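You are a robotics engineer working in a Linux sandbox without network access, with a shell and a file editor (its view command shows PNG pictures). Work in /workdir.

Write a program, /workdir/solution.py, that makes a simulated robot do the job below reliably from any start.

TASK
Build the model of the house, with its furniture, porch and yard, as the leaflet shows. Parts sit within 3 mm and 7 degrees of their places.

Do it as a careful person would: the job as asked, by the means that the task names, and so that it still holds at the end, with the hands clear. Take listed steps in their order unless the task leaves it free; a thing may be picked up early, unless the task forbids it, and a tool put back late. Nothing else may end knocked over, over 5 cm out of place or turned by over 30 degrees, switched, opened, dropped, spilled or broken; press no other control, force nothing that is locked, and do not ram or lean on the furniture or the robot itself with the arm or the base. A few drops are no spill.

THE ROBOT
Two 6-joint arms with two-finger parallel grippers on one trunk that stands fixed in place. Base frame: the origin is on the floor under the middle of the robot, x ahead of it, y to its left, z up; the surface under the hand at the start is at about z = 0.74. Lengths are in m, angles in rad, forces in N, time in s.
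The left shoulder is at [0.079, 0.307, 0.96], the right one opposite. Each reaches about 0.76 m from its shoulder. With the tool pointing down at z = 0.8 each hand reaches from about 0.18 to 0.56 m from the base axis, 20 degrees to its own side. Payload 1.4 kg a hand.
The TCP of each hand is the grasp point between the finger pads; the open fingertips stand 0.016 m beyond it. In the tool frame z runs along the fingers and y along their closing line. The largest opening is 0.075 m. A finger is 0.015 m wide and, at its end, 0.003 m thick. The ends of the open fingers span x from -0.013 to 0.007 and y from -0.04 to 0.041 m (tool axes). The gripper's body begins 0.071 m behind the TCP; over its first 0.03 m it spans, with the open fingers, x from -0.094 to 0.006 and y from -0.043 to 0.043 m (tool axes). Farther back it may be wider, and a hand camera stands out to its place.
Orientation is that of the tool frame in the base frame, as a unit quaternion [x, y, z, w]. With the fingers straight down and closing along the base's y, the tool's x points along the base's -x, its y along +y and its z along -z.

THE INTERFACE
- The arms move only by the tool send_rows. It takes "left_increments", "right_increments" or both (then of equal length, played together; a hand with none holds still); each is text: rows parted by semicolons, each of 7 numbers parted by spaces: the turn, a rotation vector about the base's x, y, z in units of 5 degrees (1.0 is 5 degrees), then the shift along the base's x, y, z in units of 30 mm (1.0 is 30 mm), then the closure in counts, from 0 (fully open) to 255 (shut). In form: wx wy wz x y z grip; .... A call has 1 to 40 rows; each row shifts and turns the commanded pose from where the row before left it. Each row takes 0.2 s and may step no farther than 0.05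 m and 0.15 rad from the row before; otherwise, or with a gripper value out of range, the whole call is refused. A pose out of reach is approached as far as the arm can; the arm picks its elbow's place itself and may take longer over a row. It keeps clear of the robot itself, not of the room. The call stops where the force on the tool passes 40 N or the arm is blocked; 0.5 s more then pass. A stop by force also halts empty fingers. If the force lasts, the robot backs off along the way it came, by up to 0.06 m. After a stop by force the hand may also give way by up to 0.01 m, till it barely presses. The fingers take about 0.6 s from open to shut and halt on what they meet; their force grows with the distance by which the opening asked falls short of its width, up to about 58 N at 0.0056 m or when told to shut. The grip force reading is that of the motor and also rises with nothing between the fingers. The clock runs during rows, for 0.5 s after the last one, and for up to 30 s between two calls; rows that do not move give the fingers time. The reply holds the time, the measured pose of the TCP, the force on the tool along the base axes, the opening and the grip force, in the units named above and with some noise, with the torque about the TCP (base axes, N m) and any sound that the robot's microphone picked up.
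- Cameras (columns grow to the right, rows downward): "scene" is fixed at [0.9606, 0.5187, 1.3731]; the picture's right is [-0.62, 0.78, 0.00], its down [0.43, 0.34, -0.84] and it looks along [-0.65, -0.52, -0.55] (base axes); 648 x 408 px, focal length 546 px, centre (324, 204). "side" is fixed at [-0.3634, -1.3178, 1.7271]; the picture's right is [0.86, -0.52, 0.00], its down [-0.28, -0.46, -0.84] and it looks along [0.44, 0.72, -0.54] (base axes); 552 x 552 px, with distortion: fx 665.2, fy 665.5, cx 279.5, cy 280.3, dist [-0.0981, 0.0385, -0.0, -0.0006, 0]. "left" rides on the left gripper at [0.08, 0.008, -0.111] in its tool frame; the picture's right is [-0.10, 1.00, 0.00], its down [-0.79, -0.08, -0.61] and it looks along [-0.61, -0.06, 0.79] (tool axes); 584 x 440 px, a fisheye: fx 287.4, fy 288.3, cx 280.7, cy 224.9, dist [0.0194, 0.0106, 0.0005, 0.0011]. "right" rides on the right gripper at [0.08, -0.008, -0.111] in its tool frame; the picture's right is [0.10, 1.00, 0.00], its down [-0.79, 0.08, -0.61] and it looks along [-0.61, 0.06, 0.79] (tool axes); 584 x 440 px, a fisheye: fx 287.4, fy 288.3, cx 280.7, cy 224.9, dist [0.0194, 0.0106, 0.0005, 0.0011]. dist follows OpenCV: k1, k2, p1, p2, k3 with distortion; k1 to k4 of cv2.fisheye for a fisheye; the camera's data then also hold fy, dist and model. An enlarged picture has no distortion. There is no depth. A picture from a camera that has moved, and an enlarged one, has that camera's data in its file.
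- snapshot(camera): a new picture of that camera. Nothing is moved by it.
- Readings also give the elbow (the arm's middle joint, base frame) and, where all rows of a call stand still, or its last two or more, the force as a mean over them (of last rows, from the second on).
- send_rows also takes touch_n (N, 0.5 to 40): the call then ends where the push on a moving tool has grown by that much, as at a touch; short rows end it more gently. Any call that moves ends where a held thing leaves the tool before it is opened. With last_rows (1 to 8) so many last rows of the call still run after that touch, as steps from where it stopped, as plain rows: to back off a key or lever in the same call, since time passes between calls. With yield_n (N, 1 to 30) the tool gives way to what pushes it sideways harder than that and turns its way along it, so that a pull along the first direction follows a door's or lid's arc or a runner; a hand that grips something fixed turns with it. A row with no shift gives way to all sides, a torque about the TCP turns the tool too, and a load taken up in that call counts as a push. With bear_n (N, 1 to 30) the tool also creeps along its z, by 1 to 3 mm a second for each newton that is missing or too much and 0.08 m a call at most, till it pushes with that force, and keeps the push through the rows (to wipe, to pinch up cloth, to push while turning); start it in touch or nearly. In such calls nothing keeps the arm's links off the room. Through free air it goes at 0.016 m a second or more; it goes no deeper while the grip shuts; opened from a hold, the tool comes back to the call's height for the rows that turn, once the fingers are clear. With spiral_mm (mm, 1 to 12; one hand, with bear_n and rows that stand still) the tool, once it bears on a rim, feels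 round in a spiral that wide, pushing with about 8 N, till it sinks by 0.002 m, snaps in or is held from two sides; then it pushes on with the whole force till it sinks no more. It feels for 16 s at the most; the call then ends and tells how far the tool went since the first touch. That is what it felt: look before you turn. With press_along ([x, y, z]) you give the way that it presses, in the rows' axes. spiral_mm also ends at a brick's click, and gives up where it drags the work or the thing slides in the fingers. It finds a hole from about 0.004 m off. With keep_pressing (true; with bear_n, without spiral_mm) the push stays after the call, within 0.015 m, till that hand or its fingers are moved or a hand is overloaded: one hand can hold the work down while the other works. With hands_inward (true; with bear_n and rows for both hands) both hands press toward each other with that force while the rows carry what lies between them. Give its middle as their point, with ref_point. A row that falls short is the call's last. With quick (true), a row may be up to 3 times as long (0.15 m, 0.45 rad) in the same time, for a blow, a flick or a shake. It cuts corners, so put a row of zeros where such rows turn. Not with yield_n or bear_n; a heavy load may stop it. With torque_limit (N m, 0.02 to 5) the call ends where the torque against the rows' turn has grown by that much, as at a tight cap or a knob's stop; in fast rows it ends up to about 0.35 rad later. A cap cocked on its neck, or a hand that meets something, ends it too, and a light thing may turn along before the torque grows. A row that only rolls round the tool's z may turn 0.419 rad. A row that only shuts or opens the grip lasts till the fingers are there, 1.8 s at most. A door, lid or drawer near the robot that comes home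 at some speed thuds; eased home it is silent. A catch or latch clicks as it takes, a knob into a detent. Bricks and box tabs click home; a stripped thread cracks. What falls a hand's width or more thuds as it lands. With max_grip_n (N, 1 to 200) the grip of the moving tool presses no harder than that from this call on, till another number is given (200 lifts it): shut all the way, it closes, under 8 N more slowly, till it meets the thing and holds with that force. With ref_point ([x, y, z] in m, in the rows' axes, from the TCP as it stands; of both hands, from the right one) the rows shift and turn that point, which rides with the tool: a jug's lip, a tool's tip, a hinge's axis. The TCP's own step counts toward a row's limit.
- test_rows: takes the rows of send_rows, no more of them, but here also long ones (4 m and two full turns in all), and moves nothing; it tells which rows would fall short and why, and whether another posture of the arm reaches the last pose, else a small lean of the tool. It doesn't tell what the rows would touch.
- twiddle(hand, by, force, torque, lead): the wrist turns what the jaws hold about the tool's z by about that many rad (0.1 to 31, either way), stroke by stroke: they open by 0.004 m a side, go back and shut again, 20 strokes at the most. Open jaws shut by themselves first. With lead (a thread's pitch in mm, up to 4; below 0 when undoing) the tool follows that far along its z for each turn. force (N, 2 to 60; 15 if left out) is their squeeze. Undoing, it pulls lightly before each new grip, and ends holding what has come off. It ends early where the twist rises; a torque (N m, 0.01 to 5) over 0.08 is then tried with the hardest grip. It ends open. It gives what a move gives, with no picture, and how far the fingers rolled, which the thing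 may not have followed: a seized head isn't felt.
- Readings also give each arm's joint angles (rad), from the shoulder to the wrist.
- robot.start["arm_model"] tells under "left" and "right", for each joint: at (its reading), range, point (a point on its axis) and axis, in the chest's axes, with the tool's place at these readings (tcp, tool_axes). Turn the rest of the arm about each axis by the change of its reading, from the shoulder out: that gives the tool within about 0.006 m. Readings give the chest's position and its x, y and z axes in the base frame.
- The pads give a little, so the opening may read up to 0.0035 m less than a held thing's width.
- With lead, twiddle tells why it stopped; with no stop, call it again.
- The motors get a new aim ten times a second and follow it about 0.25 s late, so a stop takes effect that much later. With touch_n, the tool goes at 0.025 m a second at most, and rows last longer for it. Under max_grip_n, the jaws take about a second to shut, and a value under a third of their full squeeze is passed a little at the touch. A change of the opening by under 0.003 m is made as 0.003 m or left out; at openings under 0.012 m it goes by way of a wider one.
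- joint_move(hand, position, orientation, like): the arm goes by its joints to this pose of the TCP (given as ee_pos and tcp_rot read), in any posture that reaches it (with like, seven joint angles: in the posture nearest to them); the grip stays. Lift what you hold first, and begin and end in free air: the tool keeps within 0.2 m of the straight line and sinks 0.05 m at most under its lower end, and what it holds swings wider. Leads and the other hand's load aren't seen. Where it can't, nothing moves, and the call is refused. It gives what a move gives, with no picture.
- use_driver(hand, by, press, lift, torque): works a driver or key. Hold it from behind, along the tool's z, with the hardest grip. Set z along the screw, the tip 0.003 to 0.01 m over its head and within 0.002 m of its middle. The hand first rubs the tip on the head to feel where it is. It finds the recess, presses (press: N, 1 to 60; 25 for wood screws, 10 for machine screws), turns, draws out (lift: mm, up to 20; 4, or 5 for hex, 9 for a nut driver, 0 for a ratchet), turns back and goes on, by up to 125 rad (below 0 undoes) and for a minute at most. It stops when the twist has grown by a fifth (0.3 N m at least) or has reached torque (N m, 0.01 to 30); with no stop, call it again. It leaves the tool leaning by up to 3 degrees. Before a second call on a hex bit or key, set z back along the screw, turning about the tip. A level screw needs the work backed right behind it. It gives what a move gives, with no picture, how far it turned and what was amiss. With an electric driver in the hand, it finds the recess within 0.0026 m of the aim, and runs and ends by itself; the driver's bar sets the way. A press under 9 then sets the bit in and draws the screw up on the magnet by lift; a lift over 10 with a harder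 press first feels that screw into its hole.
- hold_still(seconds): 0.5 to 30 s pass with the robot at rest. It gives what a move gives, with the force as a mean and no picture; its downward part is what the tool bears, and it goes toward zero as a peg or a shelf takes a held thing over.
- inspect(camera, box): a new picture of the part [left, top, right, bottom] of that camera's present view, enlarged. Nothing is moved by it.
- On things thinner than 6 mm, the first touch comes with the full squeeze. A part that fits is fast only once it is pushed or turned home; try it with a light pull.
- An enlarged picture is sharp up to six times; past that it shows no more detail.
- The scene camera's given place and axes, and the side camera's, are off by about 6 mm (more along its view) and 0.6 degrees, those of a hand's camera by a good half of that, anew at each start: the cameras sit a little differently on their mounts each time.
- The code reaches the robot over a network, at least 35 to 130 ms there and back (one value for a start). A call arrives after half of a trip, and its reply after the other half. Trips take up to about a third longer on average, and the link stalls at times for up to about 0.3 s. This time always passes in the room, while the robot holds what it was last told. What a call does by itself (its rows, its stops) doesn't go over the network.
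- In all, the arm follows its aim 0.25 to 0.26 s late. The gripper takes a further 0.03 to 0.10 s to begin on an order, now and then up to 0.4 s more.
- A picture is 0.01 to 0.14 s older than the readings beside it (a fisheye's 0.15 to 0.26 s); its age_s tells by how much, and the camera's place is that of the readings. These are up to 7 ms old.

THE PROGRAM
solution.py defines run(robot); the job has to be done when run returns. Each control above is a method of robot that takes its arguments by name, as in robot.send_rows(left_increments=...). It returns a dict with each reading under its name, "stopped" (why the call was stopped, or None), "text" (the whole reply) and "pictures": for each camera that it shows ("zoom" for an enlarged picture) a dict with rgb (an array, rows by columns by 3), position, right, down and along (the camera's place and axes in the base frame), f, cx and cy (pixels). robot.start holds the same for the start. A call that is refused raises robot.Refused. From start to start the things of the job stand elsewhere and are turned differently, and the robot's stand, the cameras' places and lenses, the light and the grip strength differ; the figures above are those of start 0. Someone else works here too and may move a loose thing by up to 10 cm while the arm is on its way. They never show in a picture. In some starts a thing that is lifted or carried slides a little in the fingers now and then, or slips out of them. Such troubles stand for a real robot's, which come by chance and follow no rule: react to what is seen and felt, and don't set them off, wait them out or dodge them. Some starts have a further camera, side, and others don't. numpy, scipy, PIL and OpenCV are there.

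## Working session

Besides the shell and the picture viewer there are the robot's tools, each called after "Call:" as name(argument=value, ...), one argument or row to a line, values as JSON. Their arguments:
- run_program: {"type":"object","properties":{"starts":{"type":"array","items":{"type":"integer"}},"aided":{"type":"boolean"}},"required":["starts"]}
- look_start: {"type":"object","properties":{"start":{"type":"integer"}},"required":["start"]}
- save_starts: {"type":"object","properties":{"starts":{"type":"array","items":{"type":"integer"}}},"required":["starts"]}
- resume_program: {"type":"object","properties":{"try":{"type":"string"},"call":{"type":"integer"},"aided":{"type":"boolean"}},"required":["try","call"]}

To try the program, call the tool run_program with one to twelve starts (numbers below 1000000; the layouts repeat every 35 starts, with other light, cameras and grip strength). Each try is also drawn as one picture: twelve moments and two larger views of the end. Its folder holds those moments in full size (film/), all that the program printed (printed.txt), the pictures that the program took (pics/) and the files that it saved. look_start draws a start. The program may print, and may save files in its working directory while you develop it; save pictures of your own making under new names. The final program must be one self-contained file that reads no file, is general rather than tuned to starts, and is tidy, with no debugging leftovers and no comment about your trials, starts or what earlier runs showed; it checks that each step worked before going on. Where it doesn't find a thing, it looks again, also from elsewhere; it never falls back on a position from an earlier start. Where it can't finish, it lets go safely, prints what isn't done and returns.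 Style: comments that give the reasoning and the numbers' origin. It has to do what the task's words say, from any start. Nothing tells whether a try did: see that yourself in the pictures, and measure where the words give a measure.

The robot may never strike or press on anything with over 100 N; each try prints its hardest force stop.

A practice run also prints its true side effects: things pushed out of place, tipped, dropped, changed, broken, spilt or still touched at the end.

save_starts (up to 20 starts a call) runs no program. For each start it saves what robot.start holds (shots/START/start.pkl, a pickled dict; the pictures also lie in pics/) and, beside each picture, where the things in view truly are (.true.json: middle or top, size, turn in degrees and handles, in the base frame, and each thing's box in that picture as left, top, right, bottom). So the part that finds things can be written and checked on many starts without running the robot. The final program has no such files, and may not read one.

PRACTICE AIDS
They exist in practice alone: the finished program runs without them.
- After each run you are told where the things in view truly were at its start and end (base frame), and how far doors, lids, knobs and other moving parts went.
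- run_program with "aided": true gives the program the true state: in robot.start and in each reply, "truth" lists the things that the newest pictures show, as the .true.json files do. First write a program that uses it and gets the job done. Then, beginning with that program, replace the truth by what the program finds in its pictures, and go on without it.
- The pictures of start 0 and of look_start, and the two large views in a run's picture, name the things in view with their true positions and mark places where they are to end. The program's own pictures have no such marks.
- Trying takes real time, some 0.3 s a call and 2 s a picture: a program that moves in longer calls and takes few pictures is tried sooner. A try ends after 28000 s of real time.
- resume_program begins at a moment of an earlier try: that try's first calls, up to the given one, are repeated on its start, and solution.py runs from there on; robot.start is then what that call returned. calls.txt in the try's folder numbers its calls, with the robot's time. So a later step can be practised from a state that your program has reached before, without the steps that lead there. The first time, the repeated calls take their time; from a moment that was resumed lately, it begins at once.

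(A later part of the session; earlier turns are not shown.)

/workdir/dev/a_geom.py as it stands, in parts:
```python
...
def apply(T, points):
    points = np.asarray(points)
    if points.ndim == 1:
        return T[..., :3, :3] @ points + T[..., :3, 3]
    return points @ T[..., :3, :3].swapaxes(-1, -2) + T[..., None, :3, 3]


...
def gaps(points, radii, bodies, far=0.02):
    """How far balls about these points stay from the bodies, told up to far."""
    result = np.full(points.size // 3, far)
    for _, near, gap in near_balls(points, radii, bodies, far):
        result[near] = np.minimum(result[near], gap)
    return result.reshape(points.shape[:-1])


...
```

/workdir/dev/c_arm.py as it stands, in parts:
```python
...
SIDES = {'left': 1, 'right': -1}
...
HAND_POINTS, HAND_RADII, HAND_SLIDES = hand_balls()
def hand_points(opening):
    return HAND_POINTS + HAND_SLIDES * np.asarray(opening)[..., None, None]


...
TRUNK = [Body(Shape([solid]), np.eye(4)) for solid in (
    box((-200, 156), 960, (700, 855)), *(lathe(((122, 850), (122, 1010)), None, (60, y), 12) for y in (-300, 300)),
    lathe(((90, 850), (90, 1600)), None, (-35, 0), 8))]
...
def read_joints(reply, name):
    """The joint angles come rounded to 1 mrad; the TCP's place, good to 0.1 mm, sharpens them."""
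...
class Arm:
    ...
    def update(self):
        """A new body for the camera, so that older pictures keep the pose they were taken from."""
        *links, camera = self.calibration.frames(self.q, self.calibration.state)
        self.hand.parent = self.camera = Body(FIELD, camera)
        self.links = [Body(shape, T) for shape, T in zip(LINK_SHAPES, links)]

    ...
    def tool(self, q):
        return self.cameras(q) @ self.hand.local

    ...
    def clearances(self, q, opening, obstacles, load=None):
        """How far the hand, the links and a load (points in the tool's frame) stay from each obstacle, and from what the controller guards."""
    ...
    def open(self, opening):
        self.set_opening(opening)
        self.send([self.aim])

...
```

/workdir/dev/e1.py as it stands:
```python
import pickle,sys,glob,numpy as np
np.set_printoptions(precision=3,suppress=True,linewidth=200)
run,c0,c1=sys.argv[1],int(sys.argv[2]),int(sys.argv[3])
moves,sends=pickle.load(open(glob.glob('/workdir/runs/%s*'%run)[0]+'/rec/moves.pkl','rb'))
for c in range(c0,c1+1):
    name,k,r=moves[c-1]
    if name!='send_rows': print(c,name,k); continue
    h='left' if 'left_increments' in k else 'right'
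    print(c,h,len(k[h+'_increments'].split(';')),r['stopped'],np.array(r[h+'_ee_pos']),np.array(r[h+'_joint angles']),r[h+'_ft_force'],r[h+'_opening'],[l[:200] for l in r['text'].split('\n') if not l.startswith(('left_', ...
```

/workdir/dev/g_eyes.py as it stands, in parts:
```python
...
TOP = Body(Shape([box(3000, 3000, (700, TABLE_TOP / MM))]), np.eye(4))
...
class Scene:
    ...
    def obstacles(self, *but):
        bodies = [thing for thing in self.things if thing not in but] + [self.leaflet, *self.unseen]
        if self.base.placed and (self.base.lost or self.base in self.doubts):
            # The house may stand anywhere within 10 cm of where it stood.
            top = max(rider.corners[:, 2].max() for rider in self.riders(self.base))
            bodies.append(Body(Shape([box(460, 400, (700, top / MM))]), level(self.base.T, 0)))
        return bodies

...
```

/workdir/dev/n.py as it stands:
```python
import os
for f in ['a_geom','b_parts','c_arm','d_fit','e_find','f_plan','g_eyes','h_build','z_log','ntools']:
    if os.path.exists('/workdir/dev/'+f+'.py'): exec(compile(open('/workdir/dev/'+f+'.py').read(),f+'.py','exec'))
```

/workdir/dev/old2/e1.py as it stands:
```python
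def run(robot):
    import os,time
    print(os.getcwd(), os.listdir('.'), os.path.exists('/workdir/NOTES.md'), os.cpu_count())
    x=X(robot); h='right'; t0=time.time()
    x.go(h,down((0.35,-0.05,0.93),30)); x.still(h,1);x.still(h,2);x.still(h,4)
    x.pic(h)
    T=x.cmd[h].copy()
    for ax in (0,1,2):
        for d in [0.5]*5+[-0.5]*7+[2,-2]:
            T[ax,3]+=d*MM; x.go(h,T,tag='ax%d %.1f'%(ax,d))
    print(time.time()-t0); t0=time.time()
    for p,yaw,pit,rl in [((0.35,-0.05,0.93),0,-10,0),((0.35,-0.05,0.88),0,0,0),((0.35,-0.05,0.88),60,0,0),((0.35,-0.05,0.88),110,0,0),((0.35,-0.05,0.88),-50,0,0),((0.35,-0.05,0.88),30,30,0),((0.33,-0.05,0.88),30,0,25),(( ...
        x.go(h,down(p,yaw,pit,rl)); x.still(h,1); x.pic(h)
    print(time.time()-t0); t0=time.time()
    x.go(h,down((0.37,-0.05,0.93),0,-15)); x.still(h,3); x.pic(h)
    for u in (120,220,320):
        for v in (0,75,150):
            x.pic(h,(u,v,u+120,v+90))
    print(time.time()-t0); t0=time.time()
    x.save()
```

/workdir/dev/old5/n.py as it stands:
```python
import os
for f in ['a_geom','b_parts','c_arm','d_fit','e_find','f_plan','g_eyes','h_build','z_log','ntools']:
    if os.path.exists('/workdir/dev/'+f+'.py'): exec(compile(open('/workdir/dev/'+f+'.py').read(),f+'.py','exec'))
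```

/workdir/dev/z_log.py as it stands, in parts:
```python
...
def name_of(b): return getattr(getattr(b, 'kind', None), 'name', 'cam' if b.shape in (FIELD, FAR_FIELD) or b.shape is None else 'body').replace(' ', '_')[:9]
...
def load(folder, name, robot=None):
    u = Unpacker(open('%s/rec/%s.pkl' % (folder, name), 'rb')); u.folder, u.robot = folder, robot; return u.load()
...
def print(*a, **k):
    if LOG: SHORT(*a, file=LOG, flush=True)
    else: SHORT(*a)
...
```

```bash
cd /workdir/dev; cat > e5.py <<'E'
exec(open('n.py').read())
import re
# audit: least clearance along each recorded move, against things as last believed
def nm(b): return name_of(b) if hasattr(b,'kind') else 'leaflet'
LIM=float(os.environ.get('LIM',0))
for F in sorted(sum((glob.glob('/workdir/runs/'+a+'*') for a in sys.argv[1:]),[])):
    moves,sends=pickle.load(open(F+'/rec/moves.pkl','rb'))
    marks=[(int(os.path.basename(s)[1:5]),1,os.path.basename(s)[:-4]) for s in glob.glob(F+'/rec/s[01]*.pkl')]
    marks.sort(); log=open(F+'/log.txt').read()
    travels=set()
    c=0
    glides={int(x) for x in re.findall(r'(?:glide|fix) c(\d+)',log)}
    q={}; cur=None
    for c,(name,k,r) in enumerate(moves,1):
        if name!='send_rows': continue
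        h='left' if 'left_increments' in k else 'right'
        q0=q.get(h); q.update({n:read_joints(r,n) for n in SIDES}); 
        m=[x for x in marks if x[0]<c]
        if not m or q0 is None or np.abs(q[h]-q0).max()<0.03: continue
        if cur!=m[-1][2]: cur=m[-1][2]; sc=load(F,cur); held0=sc.held
        arm=sc.arms[h=='right']
        op=r[h+'_opening']; shut=k[h+'_increments'].split()[-1]=='255'
        if c in glides: continue
        cargo=arm.cargo if shut and arm.load else None
        obs=[t for t in sc.obstacles(held0) if t not in (TOP,) and t not in sc.unseen]
        qs=np.linspace(q0,q[h],25)
        cl=np.array([arm.clearances(qs,op,[o],cargo)[:,[0,len(TRUNK)+1]+([len(TRUNK)+2] if cargo is not None else [])].min(1) for o in obs])*1e3
        i=cl.min(1).argmin()
        if cl.min()<LIM: print(os.path.basename(F),'c%d'%c,h,nm(obs[i]),'%.1f'%cl.min(),'ends %.1f %.1f'%(cl[i,0],cl[i,-1]),'load' if cargo is not None else '',flush=True)
E
LIM=3 timeout 500 python3 e5.py 033_start85 033_start81| head -40; ./pl 033_start85 690 1000 | uniq | cut -c1-150 | head -40
```

```text
033_start81 c539 right doorway_w -3.9 ends 10.6 40.0 
033_start81 c657 right long_bric 0.9 ends 0.9 40.0 load
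033_start85 c291 right mat -1.0 ends -1.0 40.0 load
033_start85 c453 right doorway_w 1.4 ends 4.2 40.0 
033_start85 c456 left short_blu 0.7 ends 40.0 0.7 
033_start85 c864 left short_blu 2.8 ends 10.4 40.0 
033_start85 c891 right long_blue 2.2 ends 2.2 35.4 load
P692 l bed SPOT L30 m 0.9 1.9 [0.1 -2.5 -0.8 5.2 -0.9 22.2] [0.2 -0.4 0.1 1.2 0.2 2.8] [0.2 -1.8 0.7 0.9 0.3 0.5]
T707 r bed L8 shut 48.1 32.8 [0 0.1 -0.1 -1.1 -0.6 0.8]
P718 r bed L10 m 1.0 1.4 [-0.2 -0.2 0 0.5 0.5 10.6] [0.2 0.3 0 -0.4 0.5 4.5] [0.8 -1.1 0.4 0.3 0.2 0.2]
T749 l long_blue L54
  ! c753 step 15 the long blue wall does not show before the left hand
  confirm long_blue 0.68 [0 15.2 -0.1 1.7 0.4 0.2] there
T763 r long_blue L20 shut 5.3 35.4 [0 -0.1 0.1 0.1 -0.1 -0.3]
P776 r long_blue L20 m 0.5 0.2 [0 0.2 -0.3 -1.2 0.3 11.7] [0.1 0.1 -0.1 -0.2 0.2 0.9] [-0.1 0.1 0.2 0.2 -0.2 0.1]
T800 l short_blu L20 shut 5.2 35.0 [0.2 -0.1 -0.2 0.4 0.5 1 ]
P811 l short_blu SPOT L20 m 0.6 0.3 [-0.1 0.1 0.2 -0.2 0.3 10 ] [0.2 -0.2 0 -0.1 0.3 3.1] [-0.1 -0.1 0.3 -0.5 0.2 0.3]
T833 l short_blu L20 shut 5.3 33.5 [-0.1 -0.2 0 -0.1 0.1 -1.2]
P843 l short_blu SPOT L20 m 0.6 0.2 [-0.1 0.3 0.2 -0.6 0.3 11.1] [-0.1 0 0.1 0.5 0.5 2.1] [0.1 0 0.1 0.1 0.6 0.3]
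  confirm long_blue 0.63 [0.3 49.1 0.2 2.1 -0.6 1.1] there
T868 l long_blue L4 shut 61.2 33.4 [0.1 0 0.4 -0.1 0.2 0.1]
T880 r long_blue L64 shut 5.3 35.1 [0 0.3 -0.1 0.5 0.6 -0.5]
P890 r long_blue L30 m 1.3 0.1 [-0.2 -0.1 0.1 0.1 0.7 11.8] [-0.2 -0.1 -0.1 -0.5 0 1.8] [-0.1 -0.1 0 -0.4 -0.1 0.1]
T932 l short_blu L20
  ! c935 step 17 things are not as they were round the short blue wall
  confirm short_blu 0.59 [-24.1 -0.1 0 0.4 2.3 1.5] there
  confirm short_blu 0.58 [-22.4 -1.2 -4.6 -2.1 -5 0.7] there
T946 l short_blu L31 shut 5.3 35.1 [-0.1 0 -0.1 -0.1 0.2 0.3]
P956 l short_blu SPOT L20 m 1.1 0.1 [0.1 -0.4 -0.1 1.4 1.6 11.9] [-0.1 -0.2 0.1 -0.9 -0.9 1.8] [0 -0.1 0.1 0.8 -0.7 0.3]
T983 r short_blu L50
  ! c983 step 17 the left arm has no free way
T983 r short_blu L50 shut 5.2 34.9 [0.2 0 0 0.1 -0.2 -0.5]
P994 r short_blu L50 m 1.4 1.4 [-0.1 -0.2 0.2 0.6 0.9 11.6] [0.9 -0.5 0.6 0.2 -0.3 2.9] [-0.2 -0.4 1.3 0.6 -0.3 0 ]
```

```bash
cd /workdir/dev; ./lg 033_start85 655 755 | grep -v "fixed\|     rel\|   fix " | cut -c1-200 | head -70; ./lg 033_start85 855 940 | grep -v "fixed\|     rel\|   fix " | cut -c1-200 | head -80
```

```text
   glide c656 45 [-0.4 0.4 -0.1 0.5 -4 -0.8] lead [5 -8 -2 -2 2 2] F [1 -1 -1]
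  m123 c658 p[244, 245] ok 0.9s lawn_base 0.71/290 upper_flo 0.76/907 | cam[0 0 -0.1 0.3 -0.2 0.4] cam[0 0 0 -0.1 -0.1 0 ] upper_flo[0.1 0.1 0 0.4 0.4 0.4]
  result [0.1 0.1 0 -0.3 0.5 0.4] misfit 0.7 0.1
STEP c658 t1158 mem 413
 INSPECT c658
   travel right 2 3.4s [0.2 -0.3 -0.1 -0.3 0.1 2.3]
  m124 c661 p[246] ok 0.7s lawn_base 0.69/104 | cam[0.1 -0.1 0 0.2 0.3 0.1]
   travel right 1 2.0s [-0.1 0.2 -0.3 0.4 -2 -1.4]
  m125 c663 p[247] ok 0.3s lawn_base 0.70/108 | cam[0 -0.1 0.1 0 0.3 0.2]
   travel left 2 4.5s [0 0.1 -0.1 -0.7 0.2 -0.1]
  m126 c666 p[248] ok 0.4s lawn_base 0.70/94 | cam[0 0.1 0 -0.3 0.4 0 ]
   travel right 3 5.4s [0 -0.2 0.2 -1.7 -0.1 0.1]
  m127 c670 p[249] ok 0.7s lawn_base 0.66/65 | cam[0 0 0.1 -0.5 0.6 0 ]
   travel right 2 3.5s [0.1 -0.3 0.3 0 -0.8 -3.2]
  m128 c673 p[250] ok 0.3s lawn_base 0.69/100 | cam[0 0 0 0 0.1 0.1]
   refit sofa 0.42 [0 0 0 0 0 0] misfit 0.4 1.2
   refit table 0.42 [0 0 0 0 0 0] misfit 0.5 0.5
   refit doorway_w 0.72 [-0.2 -1 0 0.4 0.2 0.3] misfit 0.8 0.9
   refit long_bric 0.54 [0 -3.4 0.4 0.2 -0.4 0 ] misfit 1.9 4.2
   refit short_bri 0.63 [7.8 -0.6 0.4 -1.6 3.4 -0.3]
   refit short_bri 0.62 [-9 -1.1 -0.4 -0.9 -3.6 0.3]
   refit column 0.56 [-0.9 0 -1 -0.1 0.2 0 ] misfit 0.8 1.1
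   refit column 0.48 [0.6 -0.1 -1.2 -0.5 0.3 0 ] misfit 0.7 1.2
   refit porch_roo 0.73 [0 -0.1 0 -0.1 -0.1 0 ] misfit 1.4 0.3
   refit sign 0.72 [-0.2 -0.4 0.8 0.3 0 0.1] misfit 0.3 0.6
   refit tree 0.62 [-0.3 -0.1 0.7 -0.1 -0.3 0.5] misfit 1.1 0.1
   refit tree 0.65 [0.2 -0.3 -0.2 -0.3 0.1 0 ] misfit 0.8 0.7
   refit upper_flo 0.78 [0 -0.1 0 -0.3 0.2 -0.1] misfit 0.6 0.2
STEP c673 t1198 mem 413
 confirm short_bri (468.5 -24.1 771.4 yaw -0.5 lean 0.6)
   travel left 1 4.0s [0.1 -0.3 0.3 0.6 -1.6 1.2]
  m129 c675 p[251] ok 0.3s lawn_base 0.65/229 | cam[0 0.1 0.1 -0.2 0.2 0 ]
   travel right 2 4.4s [0.5 -0.3 0.1 0.5 2.9 2.7]
  m130 c678 p[252] ok 0.3s lawn_base 0.71/148 | cam[-0.1 0 0 0.6 -0.2 -0.6]
   travel left 3 6.7s [-0.1 -0.1 0.3 4.4 -1.3 0.1]
  m131 c682 p[253] ok 0.2s lawn_base 0.67/298 | cam[0 0 0 0 -0.1 0 ]
  near short brick wall 0.47 (468.7 -24.7 771.6 yaw 0.3 lean 1.7) [-1.1 -0.2 0.8 0.4 -0.5 0.2] 0.5s
   refit short_bri 0.67 [-0.6 0 0.3 0.3 -0.3 0 ] misfit 0.3 1.2
   refit short_bri 0.67 [0.2 0 -0.2 0 0.1 -0.1] misfit 0.4 1.5
  there seated
STEP c682 t1218 mem 413
 TAKE c682 left bed (639.7 334.8 748.7 yaw -156.6 lean 0.6) width 48.3 lean 30 [0 0 9]
   travel left 2 3.2s [0.2 -0.1 0 -1.8 0.3 0.8]
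   locate 0.51 -> 0.59 [0 0 0 0 0 0]
  m132 c685 p[254] ok 0.5s bed 0.64/176 | cam[0 0 0 -0.2 0.1 0.9] bed[-0.4 -0.3 -0.3 1.7 0.5 -0.7]
   glide c687 38 [-0.1 0.3 0 -1.1 -0.3 -0.8] lead [-4 -3 16 -12 -4 -8] F [-2 0 0]
   shut 48.1 33.2 [0.2 0.2 -0.1 -1.1 0.4 -0.3]
   glide c692 19 [-0.1 0.2 -0.1 -0.4 -0.4 -4.6] lead [-3 -23 13 -6 -2 -6] F [0 0 -2]
STEP c692 t1231 mem 413
 PUT c692 left bed SPOT (307.5 -136.2 756.3 yaw 137.6 lean 0.2) lean 30
   travel left 3 21.3s [0.7 0 0.1 -0.9 3 -1 ]
   travel right 1 2.9s [0.2 -0.3 0 1.5 -0.7 2 ]
  m133 c698 p[255, 256] ok 0.9s lawn_base 0.69/314 bed 0.72/480 | cam[0.1 0.1 0.1 -0.6 0.3 0.1] cam[0 0 0 -0.5 0 0.2] bed[1 1.9 0.5 1 0 -0.9]
   glide c700 18 [-0.4 -0.3 0.5 3.5 0.6 2.6] lead [4 1 12 -14 5 -2] F [-1 0 0]
  m134 c703 p[257, 258] ok 2.4s lawn_base 0.69/276 bed 0.73/485 | cam[0.1 0.2 0.1 -0.6 0.4 -0.1] cam[0 0 0 -0.2 0.1 0.3] bed[1.1 0.1 0.3 -0.1 -0.1 0 ]
   glide c705 45 [-0.5 -0.4 -0.3 2.6 -1.3 0.1] lead [6 -13 10 6 8 7] F [1 -1 0]
  m135 c707 p[259, 260] ok 0.8s lawn_base 0.69/375 bed 0.75/527 | cam[0.1 0.1 0.1 -0.1 0.4 0 ] cam[0 0 -0.1 -0.2 0 0.1] bed[1.1 1.4 0.5 0.3 -0.3 0.5]
  result [0.2 -1.8 0.7 0.9 0.3 0.5] misfit 0.9 1.9
STEP c707 t1271 mem 413
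 TAKE c707 right bed (306.9 -135.7 756.8 yaw 138.2 lean 1.7) width 48.3 lean 8 [0 0 9]
   travel right 3 5.8s [-0.3 0 -0.3 -3.6 -1 -2.1]
  m136 c711 p[261] ok 1.2s lawn_base 0.77/156 bed 0.70/166 | cam[-0.2 0.1 0 -0.6 -0.3 -0.7] bed[0.2 -0.7 0 0.5 -0.2 0.6]
   glide c713 38 [0 -0.3 0.1 1 -0.8 1.1] lead [4 12 -3 -3 3 0] F [-1 0 2]
   shut 48.1 32.8 [0 0.1 -0.1 -1.1 -0.6 0.8]
   glide c718 19 [0 0 0 0.3 0.6 -2.1] lead [5 -3 -10 8 -2 -5] F [-1 0 -2]
STEP c718 t1285 mem 413
 PUT c718 right bed seat (469.2 -137.4 844.3 yaw -90.1 lean 0.3) lean 10
   travel right 3 10.7s [-0.3 -0.1 -0.1 -0.9 0.1 -0.5]
   travel left 1 3.7s [-0.2 0.4 0.1 0.2 -0.7 -0.7]
  m137 c725 p[262, 263, 264] ok 3.3s lawn_base 0.70/241 bed 0.70/558 | cam[0.1 0 0.1 -0.4 -0.2 -0.2] cam[0 0 0 0.4 0.1 -0.3] cam[-0.2 0.1 0.1 2.8 2.3 1.8] bed[-1 4.2 -0.9 0.4 0.3 0.3]
   glide c855 9 [0 -0.1 0.2 0.4 0.6 0.4] lead [-1 -1 11 -9 2 -8] F [0 0 -1]
  m158 c858 p[310, 311, 312] ok 2.2s long_blue 0.34/207 short_blu 0.73/497 | cam[0 0.1 0 -0.1 0.1 0 ] cam[0 0 0 -0.1 0.2 -0.2] cam[0.1 0.1 0.1 1.9 -1.6 -0.6] short_blu[0.1 0 0.3 -0.2 0 0.2]
   glide c861 20 [-0.1 -0.1 -0.2 -0.7 -0.9 1.4] lead [-3 6 -4 7 -5 -7] F [-2 0 0]
  m159 c863 p[313, 314] ok 1.4s short_blu 0.73/419 | cam[0 0 -0.1 -0.2 -0.4 -0.1] cam[0 0 0 -0.1 0.2 0 ] short_blu[0.1 0 0 0.1 0 0.3] DOUBT long_blue:0.17
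  result [0.1 0 0.1 0.1 0.6 0.3] misfit 0.6 0.2
STEP c863 t1543 mem 413
 confirm long_blue (388.6 154.5 763.4 yaw 89.9 lean 40.0)
   travel right 2 5.5s [0.1 -0.2 -0.2 -2.2 1.4 -0.9]
  m160 c866 p[315] ok 1.1s lawn_base 0.69/128 | cam[0 -0.1 -0.1 0.6 -0.3 0.1]
   travel right 1 2.4s [0 0.4 0.3 0.6 -1.1 0.2]
   locate 0.31 -> 0.43 [0 0 0 0 0 0]
  m161 c868 p[316] ok 1.5s lawn_base 0.65/28 short_blu 0.34/108 short_blu 0.39/69 | cam[0 0.1 -0.2 0.1 -0.7 -0.3]
  find long blue wall 1 256 0.19 (442.0 128.9 759.1 yaw 89.6 lean 4.2) 0.3s
  find long blue wall 1 256 0.21 (447.2 143.1 830.3 yaw -6.2 lean 89.7) 0.5s
  find long blue wall 1 256 0.17 (399.0 106.4 819.4 yaw -89.9 lean 172.9) 0.4s
  find long blue wall 1 256 0.63 (390.7 153.9 764.5 yaw 89.9 lean 89.1) 0.4s
  near long blue wall 0.63 (390.7 153.9 764.5 yaw 89.9 lean 89.1) [0.3 49.1 0.2 2.1 -0.6 1.1] 2.1s
  there
STEP c868 t1559 mem 413
 TAKE c868 left long_blue (390.7 153.9 764.5 yaw 89.9 lean 89.1) width 62.0 lean 4 [67 4 31]
   travel left 3 6.1s [0.2 0.1 0.4 0.6 0.8 2 ]
   locate 0.32 -> 0.41 [0 0 0 0 0 0]
  m162 c873 p[317, 318] ok 7.0s short_blu 0.32/273 lawn_base 0.62/29 long_blue 0.75/563 | cam[0.1 0.1 -0.1 -0.7 0.2 -0.1] cam[0.1 -0.1 0.1 0.1 -1.4 -1.2] long_blue[0 0 -0.1 0.2 0.3 -0.1]
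   glide c874 40 [-0.2 -0.3 -0.1 0.6 -1.4 0.1] lead [-4 0 11 -7 -3 -11] F [0 0 1]
   shut 61.2 33.4 [0.1 0 0.4 -0.1 0.2 0.1]
   glide c878 19 [0.2 -0.3 -0.1 -0.9 0.8 -0.4] lead [-2 -8 -4 8 -1 -3] F [1 1 -1]
STEP c878 t1581 mem 413
   travel left 2 3.8s [0.2 0.2 0.2 1.7 1.3 -1 ]
 TAKE c880 right long_blue (321.4 145.1 869.8 yaw 20.3 lean 69.4) width 6.0 lean 64 [0 0 46]
   travel right 4 9.3s [0.3 0.1 0.3 -1.8 -1 0.5]
  m163 c886 p[319, 320] ok 2.2s lawn_base 0.67/106 long_blue 0.74/495 | cam[0 0 0 0 0.1 -0.1] cam[-0.1 0.1 -0.1 -0.6 -1 -0.6] long_blue[-0.2 -0.4 -0.6 0.7 -0.7 0 ]
   glide c887 40 [0 -0.1 -0.2 0.5 1.3 -0.1] lead [8 11 -8 -8 12 0] F [0 -1 1]
   shut 5.3 35.1 [0 0.3 -0.1 0.5 0.6 -0.5]
   glide c890 45 [-0.2 -0.6 -0.4 -0.3 -2.7 0.8] lead [-2 -1 3 7 -4 -5] F [-2 -1 -1]
STEP c890 t1605 mem 413
 PUT c890 right long_blue seat (521.8 -95.4 844.6 yaw 89.9 lean 0.2) lean 30
   travel right 4 14.6s [0.3 -0.6 0 1.3 1 2.5]
   travel left 2 4.3s [-0.1 -0.1 -0.1 0.2 0.8 0.2]
  m164 c899 p[321, 322, 323] ok 4.4s lawn_base 0.68/68 long_blue 0.76/332 | cam[0 0.1 0 -0.1 -0.6 -0.8] cam[0 -0.1 0 0.6 -0.2 -0.3] cam[0.1 0 0 -0.6 -0.9 0.1] long_blue[0.1 0 -0.1 0.3 -0.4 0.5]
   glide c901 26 [-0.1 -0.2 -0.1 1.7 0.2 1.6] lead [0 0 16 -16 -9 -3] F [6 0 0]
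  m165 c905 p[324, 325, 326] ok 3.4s lawn_base 0.55/80 long_blue 0.77/544 | cam[0.1 0 0 0.1 -0.4 -0.4] cam[0 0 0 0 -0.1 -0.2] cam[-0.3 0 0.5 4.5 1.7 2.7] long_blue[0.1 -0.1 0 0.1 -0.3 -0.1]
   glide c908 10 [0.1 -0.5 -0.3 1.8 -0.7 5.6] lead [6 10 5 -10 0 1] F [1 0 3]
   glide c909 4 [0 0 -0.2 1.1 -0.8 -0.2] lead [7 -2 -5 1 1 -1] F [-1 -1 -1]
  m166 c912 p[327, 328, 329] ok 1.4s lawn_base 0.63/77 long_blue 0.75/310 | cam[0 -0.1 0 0 -0.1 -0.3] cam[0 0 0 0.2 0 0 ] cam[-0.2 0.1 0.5 5.3 0.2 4.2] long_blue[0.3 0 0 -0.2 -0.5 0.5]
   glide c918 12 [0 -0.3 0.4 0.5 0.2 4.5] lead [1 -9 27 -29 -6 0] F [-9 1 0]
   glide c919 5 [0 0 0.2 -1 0.1 0.1] lead [0 -5 -6 -1 -5 0] F [2 0 0]
  m167 c922 p[330, 331, 332] ok 2.9s lawn_base 0.64/73 long_blue 0.77/564 | cam[0.1 0 0 0 -0.1 -0.5] cam[0 0 0 0 0 -0.1] cam[-0.2 0 0.5 4.6 0.5 2.9] long_blue[0.1 0 0 0.2 -0.3 -0.6]
   glide c923 10 [0.1 0 0 0.7 -1 3.7] lead [3 4 16 -24 -1 3] F [-2 0 0]
   glide c924 4 [0.1 -0.2 -0.1 0.6 -1.3 -0.2] lead [5 2 10 -18 3 4] F [-1 0 1]
  m168 c927 p[333, 334, 335] ok 3.1s lawn_base 0.58/88 long_blue 0.77/489 | cam[0.1 -0.1 0.1 -0.3 0.4 0.4] cam[0 0 0 -0.1 -0.1 0 ] cam[-0.1 0.4 0.5 10.6 -1.2 2.5] long_blue[0.2 0 0 -0.1 -0.4 0.4]
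   glide c930 45 [-0.2 0.2 0.2 -0.1 2.8 -2 ] lead [0 -12 28 -21 -4 -2] F [8 1 2]
  m169 c932 p[336, 337] ok 2.9s lawn_base 0.66/64 long_blue 0.81/509 | cam[0 0.1 0.1 -0.2 -0.1 -1.2] cam[0 0 0 0.4 0.1 -0.1] long_blue[0.1 0.1 0 0.3 0.6 0.1]
  result [-0.1 -0.1 0 -0.4 -0.1 0.1] misfit 1.3 0.1
STEP c932 t1679 mem 413
 TAKE c932 left short_blu (535.9 179.7 762.1 yaw 0.1 lean 0.3) width 6.0 lean 20 [0 0 46]
   travel left 2 3.5s [0.3 0.3 -0.1 -1.6 -1.5 -1.1]
   locate 0.39 -> 0.51 [0 0 0 0 0 0]
  m170 c935 p[338] ok 0.6s lawn_base 0.56/12 short_blu 0.29/86 short_blu 0.48/40 | cam[0.1 0 0.1 0.1 0.5 0.1] short_blu[-2 0.2 4.5 2.5 6.6 0.1] DOUBT short_blu:0.29
TROUBLE c935 step 17 things are not as they were round the short blue wall
STEP c935 t1684 mem 413
 confirm short_blu (536.1 224.0 761.5 yaw -0.0 lean 0.1)
   travel left 2 3.0s [-0.1 -0.6 0 0 -1.2 0.8]
  m171 c938 p[339] ok 0.7s lawn_base 0.70/86 short_blu 0.33/81 | cam[0 0 0 -0.3 0.7 0.2]
   travel left 1 2.1s [-0.1 0.3 -0.1 0.8 2.2 -0.6]
   locate 0.41 -> 0.50 [0 0 0 0 0 0]
  m172 c940 p[340] ok 0.4s lawn_base 0.42/0 | cam[0 0 0.1 0.3 0.7 0.2] DOUBT short_blu:0.31
  find short blue wall 1 256 0.28 (536.1 235.9 772.9 yaw 0.8 lean 8.3) 0.6s
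  find short blue wall 1 256 0.17 (531.8 227.9 811.0 yaw -128.5 lean 89.2) 1.6s
  find short blue wall 1 256 0.18 (534.2 242.4 820.7 yaw -1.5 lean 170.9) 0.7s
  find short blue wall 1 256 0.14 (530.1 183.8 762.1 yaw 174.7 lean 78.8) 0.6s
  near short blue wall 0.59 (536.4 226.3 763.0 yaw 0.0 lean 24.1) [-24.1 -0.1 0 0.4 2.3 1.5] 4.0s
  there
STEP c940 t1697 mem 413
 confirm short_blu (538.4 186.2 762.1 yaw 4.5 lean 1.7)
   travel left 1 3.0s [0.4 0.1 -0.1 -1.4 -2.7 1 ]
```

```bash
cd /workdir/dev; LIM=16 timeout 500 python3 e5.py 033_start85 | awk '{c=substr($2,2)+0; if (c>440 && c<950) print}' | grep -i "blu" | head -40; grep -n "long_blue" /workdir/runs/033_start85/log.txt | head -12 | cut -c1-220
```

```text
033_start85 c456 left short_blu 0.7 ends 40.0 0.7 
033_start85 c462 left short_blu 9.8 ends 9.8 38.5 load
033_start85 c693 left short_blu 5.8 ends 27.8 40.0 load
033_start85 c752 left long_blue 4.2 ends 30.3 5.5 
033_start85 c754 left long_blue 5.1 ends 5.1 40.0 
033_start85 c767 right long_blue 15.1 ends 40.0 15.1 
033_start85 c804 left short_blu 14.9 ends 40.0 14.9 
033_start85 c835 left short_blu 5.8 ends 6.0 13.0 
033_start85 c864 left short_blu 2.8 ends 10.4 40.0 
033_start85 c879 left short_blu 14.6 ends 14.9 30.9 load
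033_start85 c891 right long_blue 2.2 ends 2.2 35.4 load
033_start85 c934 left short_blu 11.4 ends 40.0 11.4 
033_start85 c936 left short_blu 12.2 ends 12.2 37.6 
033_start85 c944 right long_blue 14.1 ends 14.1 40.0 
033_start85 c948 left short_blu 12.7 ends 40.0 12.7 
420:  m74 c343 p[132, 133, 134] ok 5.3s lawn_base 0.74/407 long_blue 0.24/79 short_bri 0.76/419 | cam[-0.1 -0.  -0.1  0.5  0.3  0. ] cam[ 0.1  0.1  0.1  0.1  0.2 -1. ] cam[ 0.   0.1  0.1  2.1 -0.8  0.1] short_bri[-0.1  0
466: confirm long_blue (386.0 154.1 761.2 yaw 90.0 lean 0.1)
884: TAKE c749 left long_blue (386.9 154.1 763.2 yaw 90.0 lean 24.8) width 6.0 lean 54 [-42.   0.  46.]
886:  m142 c753 p[276] FAILED 1.2s lawn_base 0.54/63 long_blue 0.43/27 | cam[ 0.1 -0.2 -0.   0.8  0.2  0.6] long_blue[-0.7  0.4  0.3  0.7  0.8 -0.3]
890: confirm long_blue (386.9 154.1 763.2 yaw 90.0 lean 24.8)
898: TAKE c763 right long_blue (296.0 154.2 761.0 yaw 90.0 lean 0.1) width 6.0 lean 20 [-0.  0. 46.]
900:  m145 c768 p[279] ok 0.3s long_blue 0.60/67 | cam[-0.  -0.1  0.   0.2  0.2  0.2] long_blue[ 0.1 -0.1 -0.1  0.6 -0.8  0.9]
910: PUT c776 right long_blue seat (417.7 -95.6 844.4 yaw -90.0 lean 0.1) lean 20
915:  m146 c783 p[280, 281, 282] ok 4.0s lawn_base 0.73/373 long_blue 0.73/541 | cam[ 0.  -0.   0.1  0.   0.3  0.4] cam[ 0.1 -0.1 -0.1 -0.1 -0.3 -0.2] cam[-0.1  0.1 -0.2 -0.8  2.5  1.7] long_blue[-0.1 -0.2 -0.  -0.3 -0. 
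920:  m147 c787 p[283, 284, 285] ok 3.3s lawn_base 0.74/429 long_blue 0.73/559 | cam[-0.1 -0.1  0.   0.   0.   0.4] cam[ 0.  -0.   0.   0.1 -0.  -0.1] cam[-0.   0.1 -0.1  1.   0.5  1.5] long_blue[ 0.   0.  -0.   0.  -0.1
929:  m148 c795 p[286, 287, 288] ok 2.2s lawn_base 0.74/437 long_blue 0.73/469 | cam[ 0.1  0.   0.  -0.1  0.2 -0.5] cam[-0.  -0.  -0.   0.2  0.   0. ] cam[-0.1  0.1 -0.   0.7  1.4  1.8] long_blue[ 0.2  0.  -0.1  0.  -0.4
933:  m149 c800 p[289, 290] ok 1.9s lawn_base 0.72/300 long_blue 0.33/70 long_blue 0.79/333 | cam[-0.1 -0.1  0.1  0.2  0.4  0.2] cam[ 0.  -0.  -0.   0.1  0.1 -0. ] long_blue[-0.1  0.1  0.  -0.2  0.3  0.1]
```

```bash
cd /workdir/dev; ./lg 033_start85 284 345 | grep -v "fixed\|     rel\|   fix " | cut -c1-190 | head -44; LIM=16 timeout 500 python3 e5.py 033_start85 | awk '{c=substr($2,2)+0; if (c<440) print}' | head -30
```

```text
   glide c285 36 [0.1 -0.3 0.4 -2.1 4.6 10.3] lead [-3 29 -9 0 -5 0] F [-2 -2 2]
   PRESSING c288
   shut 5.2 34.7 [-0.5 0 -0.2 0 -1.6 0.1]
   glide c290 19 [-0.4 0.4 -0.1 -0.5 -0.8 -13.2] lead [1 -4 -19 34 -9 1] F [1 0 -1]
STEP c290 t579 mem 413
 PUT c290 right short_bri seat (468.5 -168.0 771.2 yaw 0.0 lean 0.0) lean 51
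   travel right 3 5.4s [-0.2 0.3 0.1 -0.6 -0.2 0.3]
   travel left 1 4.6s [0 -0.2 -0.1 3.3 2.2 2.2]
  m67 c297 p[114, 115, 116] ok 2.0s lawn_base 0.76/663 short_bri 0.78/620 | cam[0.1 -0.1 0.1 -0.5 0.2 -0.2] cam[0 0 0.1 -0.1 -0.5 0 ] cam[0 0.1 -0.2 0.1 1.3 0 ] short_bri[0.1 0.1 0 1.6 -0.2 
   way_in [-0.2 0 0 ]
   glide c299 14 [-0.2 -0.1 0.1 -0.3 -0.8 -0.2] lead [2 12 -4 -5 0 -3] F [0 0 1]
  m68 c302 p[117, 118, 119] ok 1.4s lawn_base 0.75/618 short_bri 0.78/606 | cam[0 0 0 0 -0.1 0 ] cam[0 0 0 -0.1 -0.2 -0.3] cam[0.1 -0.1 -0.1 -2.7 -0.9 -1.3] short_bri[0 0 0 0.1 -0.1 -0.1]
   glide c308 8 [-0.1 0.1 0.1 0.7 1.6 0.9] lead [1 9 1 -6 -3 -1] F [0 0 1]
  m69 c311 p[120, 121, 122] ok 2.7s lawn_base 0.76/606 short_bri 0.78/592 | cam[0 0 -0.1 0.1 0.1 0.3] cam[0 0 0 0 -0.1 -0.1] cam[0.1 0 0 -0.4 -0.7 -1 ] short_bri[0.1 0.1 0 0.1 -0.2 0 ]
   way_in [-0.2 0 0 ]
   glide c312 15 [-0.2 0.1 -0.1 -0.5 1 0.6] lead [-2 10 5 -15 -8 -3] F [0 0 0]
   glide c313 16 [0.2 -0.1 0.2 -0.4 0.2 0.2] lead [0 13 0 -11 -2 -2] F [1 1 0]
   glide c314 16 [0 -0.2 -0.2 0.3 -1.1 1 ] lead [2 16 -2 -9 0 -1] F [0 0 0]
  m70 c317 p[123, 124, 125] ok 3.1s lawn_base 0.74/431 short_bri 0.76/530 | cam[0.1 0 -0.2 0.5 -0.3 -0.1] cam[-0.1 0 0 0 -0.1 -0.2] cam[0.1 -0.1 -0.1 -2.2 -0.4 -1 ] short_bri[0.2 -0.1 0 0 -0
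   glide c320 10 [0.1 -0.2 -0.1 0.2 -0.9 -0.7] lead [3 14 -2 -6 4 -5] F [0 0 1]
  m71 c323 p[126, 127, 128] ok 1.2s lawn_base 0.73/417 short_bri 0.75/402 | cam[0 0 0.1 -0.3 0.5 0 ] cam[0 -0.1 -0.1 0.1 -0.3 -0.2] cam[0 -0.2 -0.1 -3.7 1.1 -1.1] short_bri[-0.2 -0.1 0 -0.2 
   glide c325 45 [-0.2 -0.4 0.2 1 -0.3 1.8] lead [3 5 -2 3 4 8] F [0 1 1]
  m72 c327 p[129, 130] ok 0.9s lawn_base 0.74/302 short_bri 0.75/382 | cam[0 0.1 0 0.3 0.2 -0.2] cam[0 0 0 0 -0.2 -0.2] short_bri[0.2 0 -0.2 0.2 -0.3 0.2]
  result [0 -0.2 0 -0.4 0.2 0.2] misfit 0.6 0.2
STEP c327 t640 mem 413
 TAKE c327 left short_bri (536.0 179.0 761.5 yaw -0.0 lean 0.1) width 6.0 lean 30 [0 0 46]
   travel left 2 2.8s [-0.1 -0.3 0.2 1.8 0.9 2.2]
  m73 c330 p[131] ok 0.2s lawn_base 0.54/16 short_bri 0.64/51 | cam[-0.1 0.1 0 0.1 0.1 0.1] short_bri[0.1 0 0.2 -0.2 0.2 0.2]
   glide c331 39 [0.1 -0.1 0 -0.2 0.9 -0.2] lead [0 1 3 -6 2 -3] F [0 0 -1]
   shut 5.2 35.4 [-0.1 -0.1 -0.1 0.4 -0.3 -0.5]
   glide c334 19 [0.1 0.4 0 -3.2 0.9 -3.5] lead [0 -12 -3 0 0 -1] F [0 0 -3]
STEP c334 t650 mem 413
 PUT c334 left short_bri seat (468.7 -24.0 771.3 yaw 180.0 lean 0.1) lean 30
   travel left 5 12.2s [0.2 0 0 -0.7 0.8 -2 ]
   travel right 1 4.1s [0.2 0.2 0.1 -0.7 0.6 -1.6]
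   locate 0.49 -> 0.53 [0 0 0 0 0 0]
  m74 c343 p[132, 133, 134] ok 5.3s lawn_base 0.74/407 long_blue 0.24/79 short_bri 0.76/419 | cam[-0.1 0 -0.1 0.5 0.3 0 ] cam[0.1 0.1 0.1 0.1 0.2 -1 ] cam[0 0.1 0.1 2.1 -0.8 0.1] short_bri[-
   glide c345 14 [-0.3 -0.3 0 0.3 -1 2.3] lead [4 1 10 -9 5 -3] F [0 1 0]
033_start85 c100 left mat 14.8 ends 14.8 40.0 load
033_start85 c102 left lawn_base 14.2 ends 40.0 14.2 load
033_start85 c116 right sofa 14.0 ends 40.0 14.0 
033_start85 c150 right sofa 10.3 ends 10.3 40.0 
033_start85 c212 left table 15.8 ends 15.8 40.0 
033_start85 c215 right doorway_w 15.1 ends 40.0 15.1 
033_start85 c224 right mat 6.8 ends 6.8 40.0 load
033_start85 c249 right long_bric 3.7 ends 40.0 3.7 
033_start85 c255 right mat 5.2 ends 5.2 40.0 load
033_start85 c280 right long_bric 9.7 ends 9.7 40.0 
033_start85 c282 right long_blue 4.6 ends 40.0 4.6 
033_start85 c291 right mat -1.0 ends -1.0 40.0 load
033_start85 c329 left short_bri 11.2 ends 33.5 11.2 
033_start85 c337 left mat 8.9 ends 8.9 40.0 load
033_start85 c339 left doorway_w 15.5 ends 40.0 15.5 load
033_start85 c383 left short_bri 14.7 ends 14.7 40.0 
033_start85 c390 right column 14.7 ends 40.0 14.7 
033_start85 c397 right mat 12.0 ends 12.0 40.0 load
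033_start85 c419 right doorway_w 9.3 ends 9.3 38.6 
033_start85 c421 right tree 11.2 ends 37.8 11.2 
033_start85 c429 right mat 9.5 ends 9.5 40.0 load
```

```bash
cd /workdir/dev; ./lg 033_start85 276 291 | grep -v "fixed\|     rel" | cut -c1-190 | head -24; python3 e1.py 033_start85 281 292 | cut -c1-150; cat > e6.py <<'E'
exec(open('n.py').read())
# clearance by obstacle and by hand ball for given calls: e6.py RUN state c0 c1
F=glob.glob('/workdir/runs/'+sys.argv[1]+'*')[0]
sc=load(F,sys.argv[2])
moves,sends=pickle.load(open(F+'/rec/moves.pkl','rb'))
def nm(b): return name_of(b) if hasattr(b,'kind') else 'leaflet'
for c in range(int(sys.argv[3]),int(sys.argv[4])+1):
    name,k,r=moves[c-1]
    if name!='send_rows': continue
    h='left' if 'left_increments' in k else 'right'; arm=sc.arms[h=='right']; q=read_joints(r,h)
    obs=[o for o in sc.obstacles(arm.load) if o is not TOP]; pts=apply(arm.tool(q),hand_points(r[h+'_opening']))
    out=[]
    for o in obs:
        g=gaps(pts,HAND_RADII,[o],.04); out.append((round(g.min()*1e3,1),nm(o),(HAND_POINTS[g.argmin()]*1e3).round().tolist()))
    print(c,(arm.tool(q)[:3,3]*1e3).round(),sorted(out)[:3])
E
python3 e6.py 033_start85 $(cd /workdir/runs/033_start85/rec; ls s02[67]*.pkl | tail -1 | cut -c1-5) 282 290
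```

```text
   glide c276 45 [-0.3 0.1 0 -0.6 0.1 -5.7] lead [0 -4 -12 6 -2 -4] F [1 -1 -1]
  m65 c278 p[111, 112] ok 1.0s lawn_base 0.75/534 long_bric 0.73/704 | cam[-0.1 -0.1 0.1 0 0.6 -0.3] cam[0 0 0 0.1 0.2 0.1] long_bric[0.1 0 0.1 0 -0.3 0.1]
  result [-0.1 0 0 -0.4 -0.1 0.1] misfit 0.5 0.1
STEP c278 t562 mem 413
 TAKE c278 right short_bri (536.0 89.0 761.5 yaw -0.0 lean 0.1) width 6.0 lean 50 [26 0 46]
   travel right 4 6.4s [0.3 -0.5 0 0.4 0.5 5.3]
  m66 c283 p[113] ok 0.6s lawn_base 0.62/70 short_bri 0.64/32 | cam[0.4 0 0 1.5 0.9 0.6] short_bri[0.4 0.1 0 -0.3 0.2 0 ]
   fix c284 7 [-0.1 0.2 -0.4 1.5 -1.7 -1 ] lead [3 18 -19 10 -4 3] F [-2 -1 0]
   glide c285 36 [0.1 -0.3 0.4 -2.1 4.6 10.3] lead [-3 29 -9 0 -5 0] F [-2 -2 2]
   fix c286 13 [1.6 -1.7 0.3 5 4.8 13.6] lead [0 45 -16 26 1 4] F [-1 -1 3]
   PRESSING c288
   fix c288 15 [1.6 -1.2 -0.6 6.1 3.2 12.3] lead [1 17 -15 15 0 2] F [-1 -2 0]
   shut 5.2 34.7 [-0.5 0 -0.2 0 -1.6 0.1]
   glide c290 19 [-0.4 0.4 -0.1 -0.5 -0.8 -13.2] lead [1 -4 -19 34 -9 1] F [1 0 -1]
STEP c290 t579 mem 413
 PUT c290 right short_bri seat (468.5 -168.0 771.2 yaw 0.0 lean 0.0) lean 51
   travel right 3 5.4s [-0.2 0.3 0.1 -0.6 -0.2 0.3]
   travel left 1 4.6s [0 -0.2 -0.1 3.3 2.2 2.2]
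281 right 36 None [0.535 0.075 0.892] [0.791 0.995 0.    0.855 0.644 2.18  0.627] [0.1, -0.5, 0.0] 0.0204 ["right joints allow a turn about the tool's
282 right 6 None [0.537 0.079 0.838] [0.794 1.056 0.    0.958 0.478 2.182 0.635] [-0.6, -0.1, 0.4] 0.0204 ["right joints allow a turn about the tool's
283 snapshot {'camera': 'right'}
284 right 2 None [0.534 0.079 0.831] [0.796 1.068 0.    0.956 0.487 2.18  0.644] [-2.3, -1.1, -0.1] 0.0204 ["right joints allow a turn about the tool'
285 right 15 None [0.562 0.084 0.818] [0.766 1.211 0.    0.735 0.532 2.155 0.604] [-1.8, -1.6, 2.2] 0.0204 ["right joints allow a turn about the tool'
286 right 5 None [0.571 0.085 0.82 ] [0.754 1.211 0.    0.744 0.485 2.147 0.6  ] [-0.9, -1.4, 3.4] 0.0204 ["right joints allow a turn about the tool's
287 right 5 None [0.571 0.084 0.818] [0.754 1.22  0.    0.728 0.503 2.152 0.611] [3.2, 2.1, 6.1] 0.0204 ["right joints allow a turn about the tool's z
288 right 5 None [0.572 0.083 0.818] [0.752 1.23  0.    0.705 0.518 2.154 0.618] [-1.4, -1.9, 0.5] 0.0204 ["right joints allow a turn about the tool's
289 right 4 None [0.572 0.081 0.819] [0.752 1.232 0.    0.698 0.527 2.161 0.614] [0.4, 0.1, 0.6] 0.0052 ["right joints allow a turn about the tool's z
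290 right 6 None [0.572 0.081 0.825] [0.752 1.237 0.    0.661 0.571 2.162 0.618] [0.6, 0.2, -1.3] 0.0052 ["right joints allow a turn about the tool's 
291 right 9 None [0.531 0.073 0.891] [0.792 0.995 0.    0.852 0.672 2.173 0.628] [1.6, 0.5, 0.4] 0.0052 ["right joints allow a turn about the tool's z
292 right 32 None [ 0.503 -0.176  0.934] [0.353 0.234 0.    1.932 0.173 1.869 0.29 ] [-2.7, 0.0, -0.9] 0.0052 ["right joints allow a turn about the to
282 [525.  90. 844.] [(np.float64(4.6), 'long_blue', [80.0, 0.0, -111.0]), (np.float64(5.7), 'short_bri', [6.0, -0.0, 15.0]), (np.float64(22.0), 'short_blu', [7.0, 7.0, -9.0])]
284 [522.  89. 837.] [(np.float64(-0.6), 'long_blue', [80.0, 0.0, -111.0]), (np.float64(5.9), 'short_bri', [6.0, -0.0, 15.0]), (np.float64(19.4), 'short_blu', [7.0, 10.0, -17.0])]
285 [550.  94. 824.] [(np.float64(-0.6), 'long_blue', [80.0, 0.0, -111.0]), (np.float64(1.4), 'short_bri', [-4.0, -0.0, 15.0]), (np.float64(10.7), 'short_blu', [7.0, 14.0, -27.0])]
286 [558.  94. 826.] [(np.float64(0.9), 'short_bri', [6.0, -0.0, 15.0]), (np.float64(7.8), 'long_blue', [80.0, 0.0, -111.0]), (np.float64(12.0), 'short_blu', [7.0, 14.0, -27.0])]
287 [558.  93. 825.] [(np.float64(2.1), 'short_bri', [6.0, -0.0, 15.0]), (np.float64(7.9), 'long_blue', [80.0, 0.0, -111.0]), (np.float64(11.6), 'short_blu', [7.0, 14.0, -27.0])]
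288 [560.  92. 825.] [(np.float64(2.7), 'short_bri', [6.0, -0.0, 15.0]), (np.float64(9.1), 'long_blue', [80.0, 0.0, -111.0]), (np.float64(12.0), 'short_blu', [7.0, 14.0, -27.0])]
289 [560.  91. 825.] [(np.float64(-3.1), 'short_bri', [6.0, -0.0, 15.0]), (np.float64(9.2), 'long_blue', [80.0, 0.0, -111.0]), (np.float64(17.8), 'short_blu', [7.0, 19.0, -39.0])]
290 [559.  90. 831.] [(np.float64(-2.4), 'short_bri', [6.0, -0.0, 15.0]), (np.float64(8.8), 'long_blue', [80.0, 0.0, -111.0]), (np.float64(21.5), 'short_blu', [7.0, 14.0, -27.0])]
```

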